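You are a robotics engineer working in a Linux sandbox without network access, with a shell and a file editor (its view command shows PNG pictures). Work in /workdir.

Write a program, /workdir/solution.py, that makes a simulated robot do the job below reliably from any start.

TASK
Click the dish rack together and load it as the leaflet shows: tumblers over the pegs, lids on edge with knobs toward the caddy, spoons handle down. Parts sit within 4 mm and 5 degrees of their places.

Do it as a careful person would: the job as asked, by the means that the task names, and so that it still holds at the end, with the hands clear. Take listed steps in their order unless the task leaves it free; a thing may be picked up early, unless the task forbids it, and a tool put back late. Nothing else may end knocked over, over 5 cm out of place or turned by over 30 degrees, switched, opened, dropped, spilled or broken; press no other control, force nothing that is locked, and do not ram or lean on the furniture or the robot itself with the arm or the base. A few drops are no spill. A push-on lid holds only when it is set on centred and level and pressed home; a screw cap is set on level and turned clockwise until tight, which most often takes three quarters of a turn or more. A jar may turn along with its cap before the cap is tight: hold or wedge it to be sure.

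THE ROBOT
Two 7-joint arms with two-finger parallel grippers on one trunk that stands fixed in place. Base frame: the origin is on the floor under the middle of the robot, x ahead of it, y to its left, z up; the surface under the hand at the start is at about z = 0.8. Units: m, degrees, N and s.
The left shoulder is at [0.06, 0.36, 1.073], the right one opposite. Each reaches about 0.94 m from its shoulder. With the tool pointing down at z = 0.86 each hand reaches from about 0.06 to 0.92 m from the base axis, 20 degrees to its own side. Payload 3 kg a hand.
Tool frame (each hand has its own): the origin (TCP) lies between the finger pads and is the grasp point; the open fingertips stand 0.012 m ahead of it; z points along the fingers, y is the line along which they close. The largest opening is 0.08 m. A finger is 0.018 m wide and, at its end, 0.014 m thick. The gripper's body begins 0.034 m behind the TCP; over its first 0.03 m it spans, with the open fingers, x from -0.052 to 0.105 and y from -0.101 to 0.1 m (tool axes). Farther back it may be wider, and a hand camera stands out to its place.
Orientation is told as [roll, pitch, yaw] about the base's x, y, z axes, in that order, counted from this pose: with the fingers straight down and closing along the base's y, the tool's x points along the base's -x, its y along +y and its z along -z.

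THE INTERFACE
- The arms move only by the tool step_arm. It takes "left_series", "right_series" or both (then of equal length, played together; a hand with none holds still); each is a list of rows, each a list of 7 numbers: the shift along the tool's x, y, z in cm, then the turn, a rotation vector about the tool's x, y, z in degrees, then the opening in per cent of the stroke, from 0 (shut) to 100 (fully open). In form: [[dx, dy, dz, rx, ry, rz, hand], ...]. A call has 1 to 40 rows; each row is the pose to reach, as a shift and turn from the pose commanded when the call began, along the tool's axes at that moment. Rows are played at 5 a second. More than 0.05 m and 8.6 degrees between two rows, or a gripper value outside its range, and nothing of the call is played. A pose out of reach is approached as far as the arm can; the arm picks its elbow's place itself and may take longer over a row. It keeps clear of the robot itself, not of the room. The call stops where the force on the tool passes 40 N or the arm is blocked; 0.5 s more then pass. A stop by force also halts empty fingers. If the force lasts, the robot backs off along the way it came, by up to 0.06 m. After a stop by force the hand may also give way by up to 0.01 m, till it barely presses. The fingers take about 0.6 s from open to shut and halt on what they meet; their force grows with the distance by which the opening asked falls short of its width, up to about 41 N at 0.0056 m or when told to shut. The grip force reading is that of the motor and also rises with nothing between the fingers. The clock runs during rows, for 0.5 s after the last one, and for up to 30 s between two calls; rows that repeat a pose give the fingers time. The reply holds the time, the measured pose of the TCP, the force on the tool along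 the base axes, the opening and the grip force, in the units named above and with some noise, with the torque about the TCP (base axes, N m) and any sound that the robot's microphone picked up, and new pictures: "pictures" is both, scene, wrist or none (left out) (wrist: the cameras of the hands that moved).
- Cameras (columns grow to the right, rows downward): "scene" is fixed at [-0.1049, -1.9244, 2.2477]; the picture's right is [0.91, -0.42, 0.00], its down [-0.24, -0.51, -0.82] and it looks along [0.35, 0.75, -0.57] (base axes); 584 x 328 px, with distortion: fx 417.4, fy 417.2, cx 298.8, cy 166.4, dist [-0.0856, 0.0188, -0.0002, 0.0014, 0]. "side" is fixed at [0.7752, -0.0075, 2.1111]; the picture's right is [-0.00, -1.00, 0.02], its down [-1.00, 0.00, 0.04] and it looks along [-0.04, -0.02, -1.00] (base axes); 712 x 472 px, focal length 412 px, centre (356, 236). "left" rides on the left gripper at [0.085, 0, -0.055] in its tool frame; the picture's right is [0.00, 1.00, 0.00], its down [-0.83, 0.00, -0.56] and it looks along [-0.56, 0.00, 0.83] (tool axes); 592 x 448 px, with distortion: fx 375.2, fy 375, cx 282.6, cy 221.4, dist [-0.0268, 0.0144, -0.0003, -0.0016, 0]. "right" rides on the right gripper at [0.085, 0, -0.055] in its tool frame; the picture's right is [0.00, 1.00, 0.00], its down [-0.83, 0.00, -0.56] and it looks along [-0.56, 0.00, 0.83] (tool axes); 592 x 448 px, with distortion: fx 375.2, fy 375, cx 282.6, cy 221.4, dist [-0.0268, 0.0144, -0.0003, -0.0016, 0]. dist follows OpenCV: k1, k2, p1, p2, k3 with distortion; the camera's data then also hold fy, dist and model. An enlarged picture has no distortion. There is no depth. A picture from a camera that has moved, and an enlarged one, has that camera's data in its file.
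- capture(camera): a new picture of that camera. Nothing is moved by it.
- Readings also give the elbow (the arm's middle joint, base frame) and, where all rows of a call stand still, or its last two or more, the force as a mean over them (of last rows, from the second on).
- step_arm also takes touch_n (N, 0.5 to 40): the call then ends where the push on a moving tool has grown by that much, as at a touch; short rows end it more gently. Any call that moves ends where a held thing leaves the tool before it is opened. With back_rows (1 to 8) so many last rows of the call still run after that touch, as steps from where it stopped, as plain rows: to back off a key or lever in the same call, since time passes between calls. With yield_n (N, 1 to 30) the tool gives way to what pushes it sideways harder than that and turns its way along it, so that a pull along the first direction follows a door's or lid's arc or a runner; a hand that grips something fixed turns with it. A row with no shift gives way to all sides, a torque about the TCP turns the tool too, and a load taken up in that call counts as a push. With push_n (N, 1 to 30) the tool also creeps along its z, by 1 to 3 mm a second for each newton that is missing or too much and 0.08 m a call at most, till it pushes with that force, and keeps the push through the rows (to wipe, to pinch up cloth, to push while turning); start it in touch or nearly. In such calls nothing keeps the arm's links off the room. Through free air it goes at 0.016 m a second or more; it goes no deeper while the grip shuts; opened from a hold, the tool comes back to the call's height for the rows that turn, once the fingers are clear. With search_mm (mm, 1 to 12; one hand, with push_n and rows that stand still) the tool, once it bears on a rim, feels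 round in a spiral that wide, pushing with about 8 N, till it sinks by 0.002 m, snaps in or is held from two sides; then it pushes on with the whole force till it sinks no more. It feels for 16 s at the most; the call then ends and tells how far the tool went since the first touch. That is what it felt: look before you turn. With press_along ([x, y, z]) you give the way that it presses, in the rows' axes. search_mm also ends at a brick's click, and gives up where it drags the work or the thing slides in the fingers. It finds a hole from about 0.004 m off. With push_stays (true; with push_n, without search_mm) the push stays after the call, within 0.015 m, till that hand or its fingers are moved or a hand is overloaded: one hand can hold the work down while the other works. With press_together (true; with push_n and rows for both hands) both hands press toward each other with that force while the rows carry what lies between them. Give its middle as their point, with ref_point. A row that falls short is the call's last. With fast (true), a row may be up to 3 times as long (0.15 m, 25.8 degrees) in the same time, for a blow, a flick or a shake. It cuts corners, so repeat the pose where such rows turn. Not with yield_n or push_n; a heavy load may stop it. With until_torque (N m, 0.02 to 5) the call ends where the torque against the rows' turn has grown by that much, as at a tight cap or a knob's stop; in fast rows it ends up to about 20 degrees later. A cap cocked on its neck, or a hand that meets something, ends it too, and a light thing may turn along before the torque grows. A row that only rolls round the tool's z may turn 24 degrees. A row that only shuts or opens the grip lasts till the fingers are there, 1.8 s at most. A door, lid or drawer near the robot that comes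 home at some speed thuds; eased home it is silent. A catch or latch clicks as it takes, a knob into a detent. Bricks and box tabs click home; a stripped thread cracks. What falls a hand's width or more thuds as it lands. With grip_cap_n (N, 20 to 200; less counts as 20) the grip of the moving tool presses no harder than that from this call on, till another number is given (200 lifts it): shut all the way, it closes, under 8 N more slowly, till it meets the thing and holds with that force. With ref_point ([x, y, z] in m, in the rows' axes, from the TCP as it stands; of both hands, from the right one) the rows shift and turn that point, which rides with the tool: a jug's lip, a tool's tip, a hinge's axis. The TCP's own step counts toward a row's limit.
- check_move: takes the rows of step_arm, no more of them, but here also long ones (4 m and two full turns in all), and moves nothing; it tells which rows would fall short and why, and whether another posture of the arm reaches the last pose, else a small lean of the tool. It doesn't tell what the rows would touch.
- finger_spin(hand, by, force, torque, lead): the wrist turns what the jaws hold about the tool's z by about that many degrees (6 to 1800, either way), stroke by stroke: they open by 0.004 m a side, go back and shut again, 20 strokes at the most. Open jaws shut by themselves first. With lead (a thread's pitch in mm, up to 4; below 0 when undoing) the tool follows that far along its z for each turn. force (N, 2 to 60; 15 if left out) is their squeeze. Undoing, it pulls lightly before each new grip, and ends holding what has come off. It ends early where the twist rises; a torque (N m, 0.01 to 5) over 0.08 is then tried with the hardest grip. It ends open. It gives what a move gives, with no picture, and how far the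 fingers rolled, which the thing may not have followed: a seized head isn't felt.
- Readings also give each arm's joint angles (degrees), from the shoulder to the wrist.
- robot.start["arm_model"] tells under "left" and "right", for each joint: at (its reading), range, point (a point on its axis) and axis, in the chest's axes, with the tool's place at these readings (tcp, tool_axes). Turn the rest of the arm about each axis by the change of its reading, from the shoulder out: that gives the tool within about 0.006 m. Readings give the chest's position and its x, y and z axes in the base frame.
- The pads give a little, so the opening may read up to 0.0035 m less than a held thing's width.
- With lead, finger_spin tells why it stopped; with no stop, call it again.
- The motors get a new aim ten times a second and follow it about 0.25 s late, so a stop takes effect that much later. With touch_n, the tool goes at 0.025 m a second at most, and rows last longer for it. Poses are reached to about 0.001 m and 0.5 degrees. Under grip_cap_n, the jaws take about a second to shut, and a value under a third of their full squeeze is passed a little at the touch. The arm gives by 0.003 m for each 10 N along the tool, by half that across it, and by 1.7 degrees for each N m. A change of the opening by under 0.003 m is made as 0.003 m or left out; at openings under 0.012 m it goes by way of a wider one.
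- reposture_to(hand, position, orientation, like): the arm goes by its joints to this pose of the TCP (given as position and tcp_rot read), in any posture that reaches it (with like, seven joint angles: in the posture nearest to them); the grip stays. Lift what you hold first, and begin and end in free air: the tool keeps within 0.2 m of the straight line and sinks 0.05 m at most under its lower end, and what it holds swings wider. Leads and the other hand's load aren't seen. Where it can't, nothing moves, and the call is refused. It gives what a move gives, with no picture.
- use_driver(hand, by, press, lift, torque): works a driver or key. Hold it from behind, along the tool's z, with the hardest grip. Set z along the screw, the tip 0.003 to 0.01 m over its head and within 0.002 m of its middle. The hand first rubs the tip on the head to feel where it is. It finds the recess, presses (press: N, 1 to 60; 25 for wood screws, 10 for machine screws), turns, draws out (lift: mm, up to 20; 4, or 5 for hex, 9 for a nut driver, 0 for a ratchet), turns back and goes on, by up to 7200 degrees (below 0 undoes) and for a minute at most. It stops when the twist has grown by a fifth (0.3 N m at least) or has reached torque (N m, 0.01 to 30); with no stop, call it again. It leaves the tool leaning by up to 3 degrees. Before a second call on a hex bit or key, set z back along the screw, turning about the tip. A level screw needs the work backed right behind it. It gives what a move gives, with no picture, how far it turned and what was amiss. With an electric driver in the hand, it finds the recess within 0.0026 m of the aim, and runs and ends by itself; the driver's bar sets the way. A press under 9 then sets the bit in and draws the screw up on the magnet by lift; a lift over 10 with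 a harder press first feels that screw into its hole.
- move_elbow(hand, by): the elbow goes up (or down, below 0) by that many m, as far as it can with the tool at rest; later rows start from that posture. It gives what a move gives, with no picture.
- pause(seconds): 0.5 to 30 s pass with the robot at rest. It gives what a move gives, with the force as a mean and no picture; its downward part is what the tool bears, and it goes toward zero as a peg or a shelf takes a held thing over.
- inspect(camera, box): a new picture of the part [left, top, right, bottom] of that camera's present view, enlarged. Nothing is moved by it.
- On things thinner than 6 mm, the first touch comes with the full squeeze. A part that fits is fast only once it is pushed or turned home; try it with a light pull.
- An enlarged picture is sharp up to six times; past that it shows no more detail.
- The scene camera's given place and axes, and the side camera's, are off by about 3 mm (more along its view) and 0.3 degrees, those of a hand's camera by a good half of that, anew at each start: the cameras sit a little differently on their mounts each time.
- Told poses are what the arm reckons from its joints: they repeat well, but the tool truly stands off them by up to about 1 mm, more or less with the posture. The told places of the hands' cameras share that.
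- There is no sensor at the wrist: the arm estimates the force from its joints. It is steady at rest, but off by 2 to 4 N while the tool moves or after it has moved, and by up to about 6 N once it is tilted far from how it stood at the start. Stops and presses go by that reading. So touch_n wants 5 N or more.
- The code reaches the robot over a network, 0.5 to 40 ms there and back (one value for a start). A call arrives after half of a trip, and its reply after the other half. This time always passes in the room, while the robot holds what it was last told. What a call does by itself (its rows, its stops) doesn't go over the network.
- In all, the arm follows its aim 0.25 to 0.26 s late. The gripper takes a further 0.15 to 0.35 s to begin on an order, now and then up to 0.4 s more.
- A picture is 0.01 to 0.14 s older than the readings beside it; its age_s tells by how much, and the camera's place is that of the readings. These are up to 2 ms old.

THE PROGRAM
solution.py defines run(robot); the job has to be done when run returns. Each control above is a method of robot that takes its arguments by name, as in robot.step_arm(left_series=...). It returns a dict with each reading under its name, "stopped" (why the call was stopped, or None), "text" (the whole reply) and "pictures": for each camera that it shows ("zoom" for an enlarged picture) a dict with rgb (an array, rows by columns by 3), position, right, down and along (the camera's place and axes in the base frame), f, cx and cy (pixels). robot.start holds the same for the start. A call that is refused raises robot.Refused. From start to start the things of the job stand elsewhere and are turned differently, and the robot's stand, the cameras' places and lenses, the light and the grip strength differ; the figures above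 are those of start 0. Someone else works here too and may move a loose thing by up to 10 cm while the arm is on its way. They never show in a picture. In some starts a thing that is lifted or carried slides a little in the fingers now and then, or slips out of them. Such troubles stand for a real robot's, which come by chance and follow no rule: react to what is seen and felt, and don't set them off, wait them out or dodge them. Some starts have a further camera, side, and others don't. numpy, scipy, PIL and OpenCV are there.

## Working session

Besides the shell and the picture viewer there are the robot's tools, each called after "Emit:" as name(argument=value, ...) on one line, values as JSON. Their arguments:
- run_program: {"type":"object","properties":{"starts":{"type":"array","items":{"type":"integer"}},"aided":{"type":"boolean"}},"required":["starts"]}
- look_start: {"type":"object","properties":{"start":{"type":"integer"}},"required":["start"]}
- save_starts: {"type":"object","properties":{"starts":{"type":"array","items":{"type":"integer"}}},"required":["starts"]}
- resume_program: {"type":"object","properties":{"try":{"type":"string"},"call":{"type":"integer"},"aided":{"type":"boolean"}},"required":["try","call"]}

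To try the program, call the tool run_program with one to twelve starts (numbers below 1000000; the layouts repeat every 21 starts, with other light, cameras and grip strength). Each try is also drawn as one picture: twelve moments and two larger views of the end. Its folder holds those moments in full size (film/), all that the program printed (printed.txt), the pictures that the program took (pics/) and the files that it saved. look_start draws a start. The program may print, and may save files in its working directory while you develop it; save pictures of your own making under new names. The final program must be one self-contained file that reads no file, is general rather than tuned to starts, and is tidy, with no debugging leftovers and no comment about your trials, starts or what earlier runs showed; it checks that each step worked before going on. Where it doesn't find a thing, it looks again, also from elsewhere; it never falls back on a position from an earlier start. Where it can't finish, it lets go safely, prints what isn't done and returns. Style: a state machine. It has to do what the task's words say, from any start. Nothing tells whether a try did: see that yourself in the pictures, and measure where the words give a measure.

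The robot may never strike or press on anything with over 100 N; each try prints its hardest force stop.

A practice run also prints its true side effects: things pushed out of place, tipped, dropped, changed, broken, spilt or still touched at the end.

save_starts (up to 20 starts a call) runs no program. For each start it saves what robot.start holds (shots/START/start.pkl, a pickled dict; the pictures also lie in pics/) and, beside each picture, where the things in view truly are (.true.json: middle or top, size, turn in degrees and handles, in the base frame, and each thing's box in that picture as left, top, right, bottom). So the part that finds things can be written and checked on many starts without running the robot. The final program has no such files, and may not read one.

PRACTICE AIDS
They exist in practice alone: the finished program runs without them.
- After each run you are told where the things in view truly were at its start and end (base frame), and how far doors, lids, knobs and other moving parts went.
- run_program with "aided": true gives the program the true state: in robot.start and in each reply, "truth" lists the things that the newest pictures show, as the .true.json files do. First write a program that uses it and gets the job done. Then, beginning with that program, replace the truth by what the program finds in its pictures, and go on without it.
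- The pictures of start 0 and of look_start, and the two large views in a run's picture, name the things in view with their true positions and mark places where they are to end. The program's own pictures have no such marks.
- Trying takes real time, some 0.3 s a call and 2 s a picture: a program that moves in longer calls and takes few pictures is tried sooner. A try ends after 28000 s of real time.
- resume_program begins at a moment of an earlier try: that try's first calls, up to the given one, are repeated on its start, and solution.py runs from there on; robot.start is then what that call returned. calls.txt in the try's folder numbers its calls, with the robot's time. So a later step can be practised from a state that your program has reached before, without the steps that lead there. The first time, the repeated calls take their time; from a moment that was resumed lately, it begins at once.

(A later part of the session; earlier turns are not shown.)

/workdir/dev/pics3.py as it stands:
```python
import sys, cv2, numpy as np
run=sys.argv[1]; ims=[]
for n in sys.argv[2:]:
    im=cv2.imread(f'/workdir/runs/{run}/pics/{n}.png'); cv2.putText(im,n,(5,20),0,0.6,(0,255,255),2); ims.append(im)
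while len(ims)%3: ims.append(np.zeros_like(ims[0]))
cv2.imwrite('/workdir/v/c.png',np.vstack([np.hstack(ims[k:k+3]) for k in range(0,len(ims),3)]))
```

```bash
cd /workdir && cat src/20_vision.py
```

```text
# ---------------------------------------------------------------- pictures

GLOBE = unit([p for p in itertools.product(range(-2, 3), repeat=3) if any(p)])
LYING_SLACK = (0.01, 0.01, 0.0005, 0.3, 0.3, 8)
FALLEN_SLACK = (0.01, 0.01, 0.01, 10, 10, 10)
ASLANT_SLACK = (0.004, 0.004, 0.003, 3, 3, 3)
VIEW_SLACK = (0.0004, 0.0004, 0.0004, 0.06, 0.06, 0.06)
OTHER_ARM_SLACK = (0.0015, 0.0015, 0.001, 0.2, 0.2, 0.2)


class View:
    """A picture of a hand camera, with the balls of the robot that may stand in it."""

    def __init__(self, picture, arm, balls):
        self.rgb = np.ascontiguousarray(picture["rgb"])
        self.height, self.width = self.rgb.shape[:2]
        self.focal = np.array([picture["f"], picture.get("fy", picture["f"])], float)
        self.centre = np.array([picture["cx"], picture["cy"]], float) - 0.5
        self.dist = np.array(picture.get("dist", np.zeros(5)), float)
        self.told = np.eye(4)
        axes = np.column_stack([picture[k] for k in ("right", "down", "along")])
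        self.told[:3, :3] = Rotation.from_matrix(axes).as_matrix()
        self.told[:3, 3] = picture["position"]
        self.arm = arm
        self.robot_depth = np.full((self.height, self.width), np.inf, np.float32)
        centres, radii = self.local(balls[0]), balls[1] + 0.003
        for k in np.argsort(-centres[:, 2]):
            if centres[k, 2] > 0:
                self.fill(self.robot_depth, centres[k] + radii[k] * GLOBE, centres[k, 2])

    @property
    def T(self):
        return self.told @ self.arm.mount

    def local(self, points):
        return carry(inv(self.T), points)

    def pixels(self, local):
        depth = np.maximum(local[..., 2], 0.005)
        x, y = local[..., 0] / depth, local[..., 1] / depth
        k1, k2, p1, p2, k3 = self.dist
        r = np.minimum(x * x + y * y, 1.5)
        near = r < 1.5
        bent = np.stack([x * k + near * (2 * p1 * x * y + p2 * (r + 2 * x * x)),
                         y * k + near * (p1 * (r + 2 * y * y) + 2 * p2 * x * y)], -1)
        return bent * self.focal + self.centre

    def project(self, points):
        return self.pixels(self.local(points))

    def fill(self, image, local, value):
        corners = cv2.convexHull(np.round(np.clip(self.pixels(local), -2e4, 2e4) * 8).astype(np.int32))
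        cv2.fillConvexPoly(image, corners, float(value), shift=3)

    def lookup(self, image, uv):
        u, v = np.moveaxis(np.round(np.clip(uv, 0, (self.width - 1, self.height - 1))).astype(int), -1, 0)
        return image[v, u]

    def sees(self, points, things=()):
        """Which points are in the picture and hidden neither by the robot nor by these things."""
        local = self.local(points)
        uv = self.pixels(local)
        seen = (local[..., 2] > 0.02) & (uv > 3).all(-1) & (uv < (self.width - 4, self.height - 4)).all(-1)
        seen &= self.lookup(self.robot_depth, uv) > local[..., 2]
        for thing in things:
            seen[seen] = ~thing.hides(self.T[:3, 3], points[seen])
        return seen

    def layer(self, mix):
        """The picture, smoothed a little, as a mix of its colours or, with no mix, in colour."""
        rgb = cv2.GaussianBlur(self.rgb.astype(np.float32) / 255, (0, 0), 0.7)
        return rgb if mix is None else rgb @ np.array(mix, np.float32)

    def tones(self):
        """Lightness, blueness and redness of each pixel against the bare table, as log ratios."""
        log = np.log(cv2.GaussianBlur(self.rgb.astype(np.float32), (0, 0), 1.0) + 6)
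        return log @ np.array([(1 / 3, -1, 1), (1 / 3, 0, -1), (1 / 3, 1, 0)], np.float32) - self.arm.table_tone


def sample(image, uv):
    uv = uv.astype(np.float32)
    return cv2.remap(image, uv[..., 0], uv[..., 1], cv2.INTER_LINEAR, borderMode=cv2.BORDER_REPLICATE)


def outline(view, pieces, T, others, spacing=3.0):
    """Visible points on the outer contour of the pieces: their place on the thing and their normal in the picture."""
    points, normals = [np.zeros((0, 3))], [np.zeros((0, 2))]
    covered = np.zeros((view.height, view.width), np.uint8)
    eye = inv(view.T) @ T
    for piece in pieces:
        local = carry(eye, piece)
        uv = view.pixels(local)
        if local[:, 2].min() < 0.01 or (uv.max(0) < 0).any() or (uv.min(0) > (view.width, view.height)).any():
            continue
        view.fill(covered, local, 1)
        a = cv2.convexHull(uv.astype(np.float32), returnPoints=False).ravel()
        b = np.roll(a, -1)
        edges = uv[b] - uv[a]
        lengths = norm(edges, axis=1) + 1e-9
        ends = np.cumsum(lengths)
        marks = np.arange(spacing / 2, min(ends[-1], 2e4), spacing)
        k = np.searchsorted(ends, marks)
        share = (1 - (ends[k] - marks) / lengths[k])[:, None]
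        za, zb = local[a[k], 2:], local[b[k], 2:]
        share = share * za / (share * za + (1 - share) * zb)
        points.append(piece[a[k]] * (1 - share) + piece[b[k]] * share)
        normal = np.c_[edges[k, 1], -edges[k, 0]] / lengths[k, None]
        normals.append(normal * np.sign(((uv[a[k]] - uv.mean(0)) * normal).sum(1))[:, None])
    points, normals = np.vstack(points), np.vstack(normals)
    beside = view.pixels(carry(eye, points)) + 2.0 * normals
    outer = np.flatnonzero(view.lookup(covered, beside) == 0)
    outer = outer[np.unique(np.floor(beside[outer] / (0.8 * spacing)) @ (1, 1e5), return_index=True)[1]]
    outer = outer[view.sees(carry(T, points[outer]), others)]
    return points[outer], normals[outer]


def edge_offsets(image, uv, normals, reach):
    """How far along each normal the picture's edge lies, and how strong it is."""
    steps = np.arange(-reach - 1.5, reach + 1.6, 0.5)
    tangents = normals[:, ::-1] * (1, -1)
    line = uv[:, None] + steps[None, :, None] * normals[:, None]
    profile = sum(sample(image, line + side * tangents[:, None]) for side in (-1.3, 0, 1.3)) / 3
    fall = profile[:, :-4] - profile[:, 4:]
    fall = norm(fall, axis=-1) / 1.4 if fall.ndim == 3 else fall
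    steps = steps[2:-2]
    peak = (fall[:, 1:-1] >= fall[:, :-2]) & (fall[:, 1:-1] > fall[:, 2:])
    k = 1 + np.argmax(peak * fall[:, 1:-1] * np.exp(-0.5 * (steps[1:-1] / reach) ** 2), axis=1)
    rows = np.arange(len(k))
    before, here, after = fall[rows, k - 1], fall[rows, k], fall[rows, k + 1]
    offset = steps[k] + np.clip(0.25 * (after - before) / np.maximum(2 * here - before - after, 1e-6), -0.5, 0.5)
    return offset, np.maximum(here, 0) * peak[rows, k - 1]


@dataclass
class Guess:
    """Things that, as one body, may be off by slack (m and degrees) along and about the axes of a frame."""
    things: list
    slack: tuple
    frame: np.ndarray = None

    def __post_init__(self):
        if self.frame is None:
            self.frame = pose(*self.things[0].middle)

    def move(self, step):
        return self.frame @ twist(step) @ inv(self.frame)


@dataclass
class Match:
    """The move that fits, the share of the contour that the pictures bear out, and the length of that contour.

    Weakest is that share among the stretches of contour that fix the least certain level direction.
    """
    move: np.ndarray
    support: float = 0.0
    weakest: float = 0.0
    length: int = 0

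    @property
    def proof(self):
        return min(self.support, self.weakest + 0.15)


def fit(views, guesses, others=(), exact=None, reach=0.006):
    """Find how the guessed things must move for their marks to lie on the edges in the pictures.

    Every view but the exact one may be a little off as a whole, the more so if it is the other arm's.
    """
    movers = guesses + [Guess([], (0,) * 6 if view is exact else VIEW_SLACK if exact is None or view.arm is exact.arm
                              else OTHER_ARM_SLACK, guesses[0].frame) for view in views]
    others = [other for other in others if all(other not in guess.things for guess in guesses)]
    sigma = np.concatenate([np.r_[mover.slack[:3], np.radians(mover.slack[3:])] for mover in movers]) + 1e-7
    offset = np.zeros((len(movers), 6))
    layer = functools.cache(View.layer)
    for reach in reach / 2 ** np.arange(round(math.log2(reach / 0.0004))):
        moves = [np.array([mover.move(now + step) for step in 1e-5 * np.eye(7, 6, -1)])
                 for mover, now in zip(movers, offset)]
        parts = [(g, thing.T, Thing(thing.kind, moves[g][0] @ thing.T))
                 for g, guess in enumerate(guesses) for thing in guess.things]
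        rows, facts, swelling = [], [], []
        for (g, guessed, thing), (v, view) in itertools.product(parts, enumerate(views, len(guesses))):
            screens = others + thing.screens + [other for _, _, other in parts if other is not thing]
            T = moves[v][0] @ thing.T
            for pieces, stuff in thing.kind.marks:
                points, normals = outline(view, pieces, T, screens)
                if len(points) < 6:
                    continue
                local = view.local(carry(T, points))
                uv, zoom = view.pixels(local), view.focal[0] / np.median(local[:, 2])
                span = float(np.clip(reach * zoom, 2.5, 20))
                miss, strength = edge_offsets(layer(view, stuff.edge), uv, normals, span)
                row = np.zeros((len(miss), len(movers), 6))
                for k, nudged in ((g, moves[v][0] @ moves[g][1:] @ guessed), (v, moves[v][1:] @ thing.T)):
                    row[:, k] = ((view.project(carry(nudged, points)) - uv) * normals).sum(2).T * 1e5
                rows.append(row.reshape(len(miss), -1))
                facts.append(np.broadcast_arrays(miss, np.clip(strength / 0.04 - 0.3, 0, 1), span / 3.5, g))
                swelling.append(0.2 + 0.0002 * zoom)
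        if not rows:
            return [Match(np.eye(4)) for _ in guesses]
        miss, weight, scale, owner = np.hstack(facts)
        J = np.c_[np.vstack(rows), np.repeat(np.eye(len(rows)), [len(row) for row in rows], 0)]
        stiffness = np.r_[sigma, swelling] ** -2
        pull = stiffness * np.r_[offset.ravel(), np.zeros(len(rows))]
        step = np.zeros(J.shape[1])
        for _ in range(8):
            w = 0.1 * weight / (scale ** 2 + (miss - J @ step) ** 2)
            step = np.linalg.solve(J.T * w @ J + np.diag(stiffness), J.T * w @ miss - pull)
        offset = offset + step[:offset.size].reshape(-1, 6)
    borne = weight * (np.abs(miss - J @ step) < 1.4 * scale)
    matches = []
    for g, guess in enumerate(guesses):
        level = unit(J[owner == g, 6 * g:6 * g + 3]) @ guess.frame[:2, :3].T
        shares = eigvalsh(level.T * borne[owner == g] @ level, level.T @ level + np.eye(2))
        support = borne[owner == g].sum() / max(len(level), 1)
        matches.append(Match(guess.move(offset[g]), support, shares[0], len(level)))
    return matches


def settle(views, thing, others, slack, exact=None):
    """Fit a thing that stands level or, if that is borne out clearly better, lies aslant as on the mat's edge."""
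    match, = fit(views, [Guess([thing], slack)], others, exact)
    if match.support < 0.8:
        aslant, = fit(views, [Guess([thing], ASLANT_SLACK)], others, exact)
        sunk = not thing.fallen and (thing.middle - carry(aslant.move, thing.middle))[2] > 0.003
        if aslant.support > match.support + 0.1 and not sunk:
            return aslant
    return match


# ---------------------------------------------------------------- the table seen from above

class Plan:
    """A grid over the table, in which pictures are redrawn as if seen from straight above."""

    def __init__(self, grain, low=(0.36, -0.92), high=(1.2, 0.66)):
        self.grain, self.low = grain, np.array(low)
        self.xy = np.stack(np.meshgrid(*(np.arange(a, b, grain) for a, b in zip(low, high)), indexing="ij"), -1)

    def locate(self, view, height):
        """The pixels of the grid's points at a height, and which of them the view sees steeply enough."""
        points = np.dstack([self.xy, np.full(self.xy.shape[:2], TABLE + height)])
        seen = view.T[2, 3] - TABLE > 0.6 * norm(points - view.T[:3, 3], axis=-1)
        uv = np.zeros(self.xy.shape, np.float32)
        uv[seen] = view.project(points[seen])
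        seen[seen] = view.sees(points[seen])
        return uv, seen

    def redraw(self, view, image):
        uv, seen = self.locate(view, 0.0)
        return sample(image, uv), seen


def grain_matches(plan, first, second):
    """Places where a patch of the table's grain lies in two redrawn pictures."""
    (a, seen_a), (b, seen_b) = first, second
    both = cv2.erode((seen_a & seen_b).astype(np.uint8), np.ones((37, 37)), borderValue=0)
    pairs = []
    for i, j in np.argwhere(both[::28, ::28]) * 28:
        score = cv2.matchTemplate(b[i - 18:i + 19, j - 18:j + 19], a[i - 11:i + 12, j - 11:j + 12],
                                  cv2.TM_CCOEFF_NORMED)
        u, v = np.unravel_index(score.argmax(), score.shape)
        if score[u, v] > 0.75 and 0 < u < 14 and 0 < v < 14:
            peak = score[u - 1:u + 2, v - 1:v + 2]
            slope = np.array([peak[2, 1] - peak[0, 1], peak[1, 2] - peak[1, 0]]) / 2
            skew = (peak[0, 2] + peak[2, 0] - peak[0, 0] - peak[2, 2]) / 4
            bend = np.array([[2 * peak[1, 1] - peak[0, 1] - peak[2, 1], skew],
                             [skew, 2 * peak[1, 1] - peak[1, 0] - peak[1, 2]]])
            if np.linalg.eigvalsh(bend)[0] > 0.04:
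                shift = np.linalg.solve(bend, slope) + (u - 7, v - 7)
                pairs.append((plan.xy[i, j], plan.xy[i, j] + plan.grain * shift))
    return np.array(pairs).reshape(-1, 2, 2)


def calibrate(views, arms):
    """Correct the cameras' mounts so that all pictures agree on where the table's grain lies."""
    plan = Plan(0.0012)
    drawn = [plan.redraw(view, view.layer(BLACK.edge)) for view in views]
    unknowns = 6 * (len(arms) + len(views))
    rows, misses = [np.zeros((0, unknowns))], [np.zeros(0)]
    for a, b in itertools.combinations(range(len(views)), 2):
        pairs = grain_matches(plan, drawn[a], drawn[b])
        J = np.zeros((len(pairs), 2, unknowns))
        for k, spots, sign in ((a, pairs[:, 0], 1), (b, pairs[:, 1], -1)):
            rays = views[k].local(np.c_[spots, np.full(len(spots), TABLE)])
            for n, step in enumerate(1e-5 * np.eye(6)):
                T = views[k].T @ twist(step)
                along = rays @ T[:3, :3].T
                moved = T[:2, 3] + along[:, :2] * (TABLE - T[2, 3]) / along[:, 2:]
                for first in (arms.index(views[k].arm), len(arms) + k):
                    J[:, :, 6 * first + n] += sign * (moved - spots) * 1e5
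        rows.append(J.reshape(-1, unknowns))
        misses.append((pairs[:, 1] - pairs[:, 0]).ravel())
    J, miss = np.vstack(rows), np.concatenate(misses)
    sigma = np.repeat([0.0018, 0.003] * len(arms) + [0.0003, 0.0004] * len(views), 3)
    fix = np.zeros(unknowns)
    for scale in np.geomspace(0.003, 0.0003, 10):
        w = 0.3 * scale ** 2 / (scale ** 2 + (miss - J @ fix) ** 2) ** 2
        fix = np.linalg.solve(J.T * w @ J + np.diag(sigma ** -2), J.T * w @ miss)
    for k, arm in enumerate(arms):
        arm.mount = arm.mount @ twist(fix[6 * k:6 * k + 6])


def balance(views, arms):
    """Take each camera's colour of the bare table, which is the commonest warm tone on it."""
    plan = Plan(0.008, (0.44, -0.65), (0.95, 0.48))
    for arm in arms:
        drawn = [plan.redraw(view, view.tones()) for view in views if view.arm is arm]
        tones = np.vstack([tone[seen] for tone, seen in drawn])
        warm = np.abs(tones[:, 1] - np.percentile(tones[:, 1], 22)) < 0.12
        arm.table_tone = arm.table_tone + np.median(tones[warm], 0)


# ---------------------------------------------------------------- finding things

LEVEL = 0.008


def ground(things, spots):
    """The height at which what falls on these spots comes to lie: on the table or in the basket."""
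    height = np.full(spots.shape[:-1], TABLE)
    for basket in (thing for thing in things if thing.kind is BASKET):
        inside = (np.abs((spots - basket.T[:2, 3]) @ basket.T[:2, :2]) < BASKET.solid.high[:2]).all(-1)
        height[inside] = basket.T[2, 3] + 0.019
    return height


@functools.cache
def probes(kind, rest):
    """For each coloured mark of a thing in one of its rests: points just inside it and points beside it."""
    rng, found = np.random.default_rng(0), []
    for pieces, stuff in rest.marks or kind.marks:
        if stuff.ranges:
            solid = Solid([carry(rest.T, piece) for piece in pieces])
            points = rng.uniform(solid.low - (0.012, 0.012, 0), solid.high + (0.012, 0.012, 0), (12000, 3))
            gap = solid.distance(points, 0.02)
            inside, outside = (gap < -0.001) & (gap > -0.008), (gap > 0.005) & (gap < 0.011)
            found.append((stuff, points[inside][:100], points[outside][:100]))
    return found


class Scan:
    """Pictures of a part of the table, searched for things by the stuff that they are made of."""

    def __init__(self, views, known=(), low=(0.38, -0.79), high=(1.12, 0.57)):
        self.views, self.known = views, list(known)
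        self.plan = Plan(0.005, np.subtract(low, 0.3), np.add(high, 0.3))
        self.tones = [view.tones() for view in views]
        self.levels = {}
        for thing in known:
            self.blank(thing)

    def explain(self, thing):
        self.known.append(thing)
        self.blank(thing)

    def blank(self, thing):
        """Blank the pixels that a thing accounts for; in a raised basket only its load accounts for any."""
        roofs = [carry(other.T, BASKET.solid.corners) for other in self.known
                 if other.kind is BASKET and other.T[2, 3] > max(thing.foot[2] - 0.01, TABLE + 0.05)]
        for (view, tones), (pieces, stuff) in itertools.product(zip(self.views, self.tones), thing.kind.marks):
            covered = np.zeros(tones.shape[:2], np.uint8)
            for piece, value in [(carry(thing.T, piece), 1) for piece in pieces] + [(roof, 0) for roof in roofs]:
                local = view.local(piece)
                if local[:, 2].min() > 0.01:
                    view.fill(covered, local, value)
            covered = cv2.dilate(covered, np.ones((5, 5))) > 0
            if stuff.ranges:
                covered[covered] = stuff.likeness(tones[covered]) > 0.2
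            tones[covered] = -99

    def share(self, stuff, level):
        """How much the points at one height look like the stuff: on average, and in the view that shows it least."""
        if level not in self.levels:
            drawn = (self.plan.locate(view, level * LEVEL) for view in self.views)
            self.levels[level] = [(np.int32(np.flatnonzero(seen)), np.int16(uv[seen].round())) for uv, seen in drawn]
        shape = self.plan.xy.shape[:2]
        total, count, least = np.zeros((3, shape[0] * shape[1]), np.float32) + np.float32([[0], [0.4], [1]])
        for tones, (cells, uv) in zip(self.tones, self.levels[level]):
            like = stuff.likeness(tones[uv[:, 1], uv[:, 0]])
            total[cells] += like
            count[cells] += 1
            least[cells] = np.minimum(least[cells], like)
        least[count < 1] = 0.3
        return (total / count).reshape(shape), least.reshape(shape)

    def candidates(self, kind, rest):
        """Scores and poses at which the colours fit a thing in one of its rests; the best come first."""
        share = functools.cache(self.share)
        rows, columns = np.subtract(self.plan.xy.shape[:2], 120)
        best, turns = np.zeros((2, rows, columns), np.float32)
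        for yaw in rest.yaws:
            score = np.ones((rows, columns), np.float32)
            for stuff, *sides in probes(kind, rest):
                inside, outside = sums = np.zeros((2, rows, columns), np.float32)
                for side, points in enumerate(sides):
                    cells = np.round(carry(pose(z=0.002, rz=yaw), points) / (self.plan.grain, self.plan.grain, LEVEL))
                    for i, j, level in np.clip(cells, -60, 60).astype(int) + (60, 60, 0):
                        sums[side] += share(stuff, level)[side][i:i + rows, j:j + columns]
                    sums[side] /= len(points)
                score *= inside * np.maximum(1 - outside, 0) ** 0.25
            turns[score > best] = yaw
            best = np.maximum(best, score)
        best **= 1 / len(probes(kind, rest))
        peaks = np.argwhere((best == cv2.dilate(best, np.ones((7, 7)))) & (best > 0.25))
        return [(best[i, j], pose(*self.plan.xy[i + 60, j + 60], TABLE, rz=turns[i, j]) @ rest.T)
                for i, j in peaks[np.argsort(-best[tuple(peaks.T)])]]

    def tumbled(self, kind, rest, spot):
        """Poses of any turn and height, about a spot, at which the colours fit a thing; the best come first."""
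        rng = np.random.default_rng(len(self.known))
        origin, grain = np.r_[self.plan.low, TABLE], np.array([self.plan.grain, self.plan.grain, LEVEL])
        floor = ground(self.known, self.plan.xy)
        heights = np.arange(TABLE, floor.max() + 0.2, LEVEL)
        marks = [(np.stack([self.share(stuff, level) for level in range(len(heights))], -1), sides)
                 for stuff, *sides in probes(kind, rest)]
        self.levels.clear()
        corners = carry(rest.T, kind.solid.corners[ConvexHull(kind.solid.corners).vertices])

        def score(T):
            below = ground(self.known, T[:, :2, 3])
            T[:, 2, 3] += np.maximum(below - carry(T, corners)[..., 2].min(1), 0)
            total = np.ones(len(T))
            for volumes, sides in marks:
                inside, outside = (map_coordinates(volume, ((carry(T, points) - origin) / grain).T, order=1).mean(0)
                                   for volume, points in zip(volumes, sides))
                total *= inside * np.maximum(1 - outside, 0) ** 0.25
            return total ** (1 / len(marks)) - (T[:, 2, 3] - below) - 0.3 * norm(T[:, :2, 3] - spot, axis=1)

        volumes, (inside, _) = marks[0]
        x, y = np.split(self.plan.xy, 2, axis=2)
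        on_table = (x > TABLE_FRONT) & (y < TABLE_LEFT) & (y > TABLE_RIGHT) & (heights >= floor[..., None])
        cells = np.argwhere(on_table & (volumes[0] >= volumes[0][on_table].max() / 20))
        points = origin + cells * grain
        weight = volumes[0][tuple(cells.T)] ** 4 * np.exp(-norm(points[:, :2] - spot, axis=1) / 0.1) + 1e-12
        T = twist(np.c_[rng.choice(points, 30000, p=weight / weight.sum()), Rotation.random(30000, rng).as_rotvec()])
        T = T @ twist(np.c_[-rng.choice(inside, len(T)), np.zeros((len(T), 3))])
        T = T[np.argsort(-np.concatenate([score(some) for some in np.split(T, 10)]))[:150]]
        for size in np.geomspace(1, 0.08, 16):
            steps = rng.normal(0, size * np.repeat([0.012, 0.2], 3), (30, len(T), 6))
            tries = np.concatenate([[T], T @ twist(steps.reshape(-1, 6)).reshape(30, -1, 4, 4)])
            scores = score(tries.reshape(-1, 4, 4)).reshape(31, -1)
            T = tries[scores.argmax(0), np.arange(len(T))]
        return T[np.argsort(-scores.max(0))] @ rest.T

    def refit(self, kind, fall, T):
        """The proof, the length of contour and the thing that a rough pose leads to; it must rest on something."""
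        looks = replace(kind, marks=fall.marks or kind.marks)
        for reach in (0.02, 0.01):
            match, = fit(self.views, [Guess([Thing(looks, T)], FALLEN_SLACK)], self.known, reach=reach)
            T = match.move @ T
        thing = Thing(kind, T)
        x, y, z = thing.foot
        rests = x > TABLE_FRONT - 0.03 and y > TABLE_RIGHT - 0.06 and z > TABLE - 0.008 and (
            z < TABLE + 0.012 or any(thing.touches(other, 0.008) for other in self.known))
        return match.proof * (rests and self.free(thing)), match.length, thing

    def ribbing(self, thing):
        """How well the pictures bear out that the thing's mouths are darker than the ribs between them."""
        total = 0.0
        for view in self.views if thing.kind.comb is not None else ():
            points = carry(thing.T, thing.kind.comb)
            seen = view.sees(points[0], [*self.known, *thing.screens])
            steps = np.diff(view.lookup(view.tones()[..., 0], view.project(points))) * (-1) ** np.arange(len(seen) - 1)
            total += (steps[:, seen[1:] & seen[:-1]] - 0.1).sum(1).max()
        return total

    def find_fallen(self, kind, fall, spot):
        """Add a thing that lies anyhow, and tell whether there is one.

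        The best fits are also tried flipped over. A flip may hide a mark, so at last the most evidence found wins.
        """
        middle = pose(*kind.solid.skin.mean(0))
        flips = [middle @ pose(rx=rx, ry=ry) @ inv(middle) for rx, ry in ((0, 0), (180, 0), (0, 180))]
        poses = [T for _, T in self.candidates(kind, fall)] if fall.yaws else self.tumbled(kind, fall, spot)
        for count in (24, 12, 6):
            fitted = [self.refit(kind, fall, T) for T in kind.distinct(poses)[:count]]
            fitted.sort(key=lambda entry: -entry[0])
            poses = [thing.T @ flip for *_, thing in fitted for flip in flips]
        if not fitted or fitted[0][0] <= fall.proof:
            return False
        fitted = [fitted[0], *(self.refit(kind, fall, T) for T in poses[1:3])]
        self.explain(max(fitted, key=lambda entry: (entry[0] - 0.25) * entry[1] + 100 * self.ribbing(entry[2]))[2])
        return True

    def confirm(self, things):
        """Add those of the things that the pictures still show where they were."""
        for thing in things:
            match = settle(self.views, thing, [*self.known, *things], LYING_SLACK)
            thing.T = match.move @ thing.T
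            if match.support > max(thing.kind.proof, 0.65) and self.free(thing):
                self.explain(thing)

    def floor(self, T):
        """The height of the mat if the pose lies over it."""
        spots = [carry(inv(thing.T), T[:3, 3]) * (1, 1, 0) for thing in self.known if thing.kind is MAT]
        return 0.004 if any(MAT.solid.distance(spot[None], 0.01)[0] < 0.0001 for spot in spots) else 0.0

    def free(self, thing):
        return not any(thing.doubles(other) for other in self.known)

    def find(self, kind, count):
        """Add up to count further things of a kind whose colours and contours the pictures bear out."""
        if not count:
            return
        holders = [] if kind.steady else [thing.T for thing in self.known if thing.kind is HOLDER]
        candidates = [(score, Thing(kind, raised(T, self.floor(T))))
                      for rest in kind.rests for score, T in self.candidates(kind, rest)
                      if all(apart(T, holder)[0] < 0.2 for holder in holders)]
        candidates = (pair for pair in sorted(candidates, key=lambda pair: -pair[0]) if self.free(pair[1]))
        fitted = []
        for score, thing in itertools.islice(candidates, count + 5 * len(kind.rests)):
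            for _ in range(3):
                match, = fit(self.views, [Guess([thing], LYING_SLACK)], self.known, reach=0.016)
                before, thing.T = thing.T, match.move @ thing.T
                if np.less(apart(before, thing.T), (0.008, 3)).all():
                    break
            if 0.3 < match.support < 0.8:
                match = settle(self.views, thing, self.known, LYING_SLACK)
                thing.T = match.move @ thing.T
            if match.proof > kind.proof:
                fitted.append((match.support + 1.5 * score, thing))
        for _, thing in sorted(fitted, key=lambda pair: -pair[0]):
            if count and self.free(thing):
                self.explain(thing)
                count -= 1

    def patch(self, stuff, zone=True):
        """The points of the largest patch of a stuff on the table, if it is at least as large as a hand."""
        _, labels, stats, _ = cv2.connectedComponentsWithStats(np.uint8((self.share(stuff, 0)[0] > 0.45) & zone))
        areas = np.r_[0.02, stats[1:, cv2.CC_STAT_AREA] * self.plan.grain ** 2]
        return self.plan.xy[(labels == areas.argmax()) & (labels > 0)]

    def find_furnishings(self):
        """The mat, as the rectangle round the blue patch, and the leaflet, by the left end of its lower edge."""
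        blue = self.patch(BLUE)
        pale = self.patch(STEEL, (self.plan.xy[..., 0] > 0.93) & (np.abs(self.plan.xy[..., 1] + 0.4) < 0.42))
        if len(blue) and len(pale):
            middle, _, turn = cv2.minAreaRect(blue.astype(np.float32))
            self.explain(Thing(MAT, pose(*middle, TABLE, rz=wrap(turn, 90))))
            front = np.percentile(pale[:, 0], 2)
            self.explain(Thing(STAND, pose(front, pale[pale[:, 0] < front + 0.05, 1].max(), TABLE)))
```

```bash
cd /workdir && python - <<'E'
import cv2, glob, os, numpy as np
ims=[]
for s in (343,353,348):
    run=f'runs/060_start{s}'
    for side in ('left','right'):
        names=sorted((os.path.basename(p) for p in glob.glob(run+f'/pics/*_{side}.png')),key=lambda n:int(n.split('_')[0]))
        im=cv2.imread(run+'/pics/'+names[-1]); im=np.uint8(255*(im/255.)**0.75)
        if side=='left': im=cv2.resize(im[60:284,200:496],(592,448),interpolation=cv2.INTER_CUBIC)
        cv2.putText(im,f'{s} {names[-1]}',(5,24),0,0.7,(0,255,255),2); ims.append(im)
cv2.imwrite('v/d.png',np.vstack([np.hstack(ims[0::2]),np.hstack(ims[1::2])]))
E
python dev/pics3.py 060_start347 444_right 447_left 560_right 563_left 642_right 645_left 810_right 813_left 817_right
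```

```text
(no output)
```

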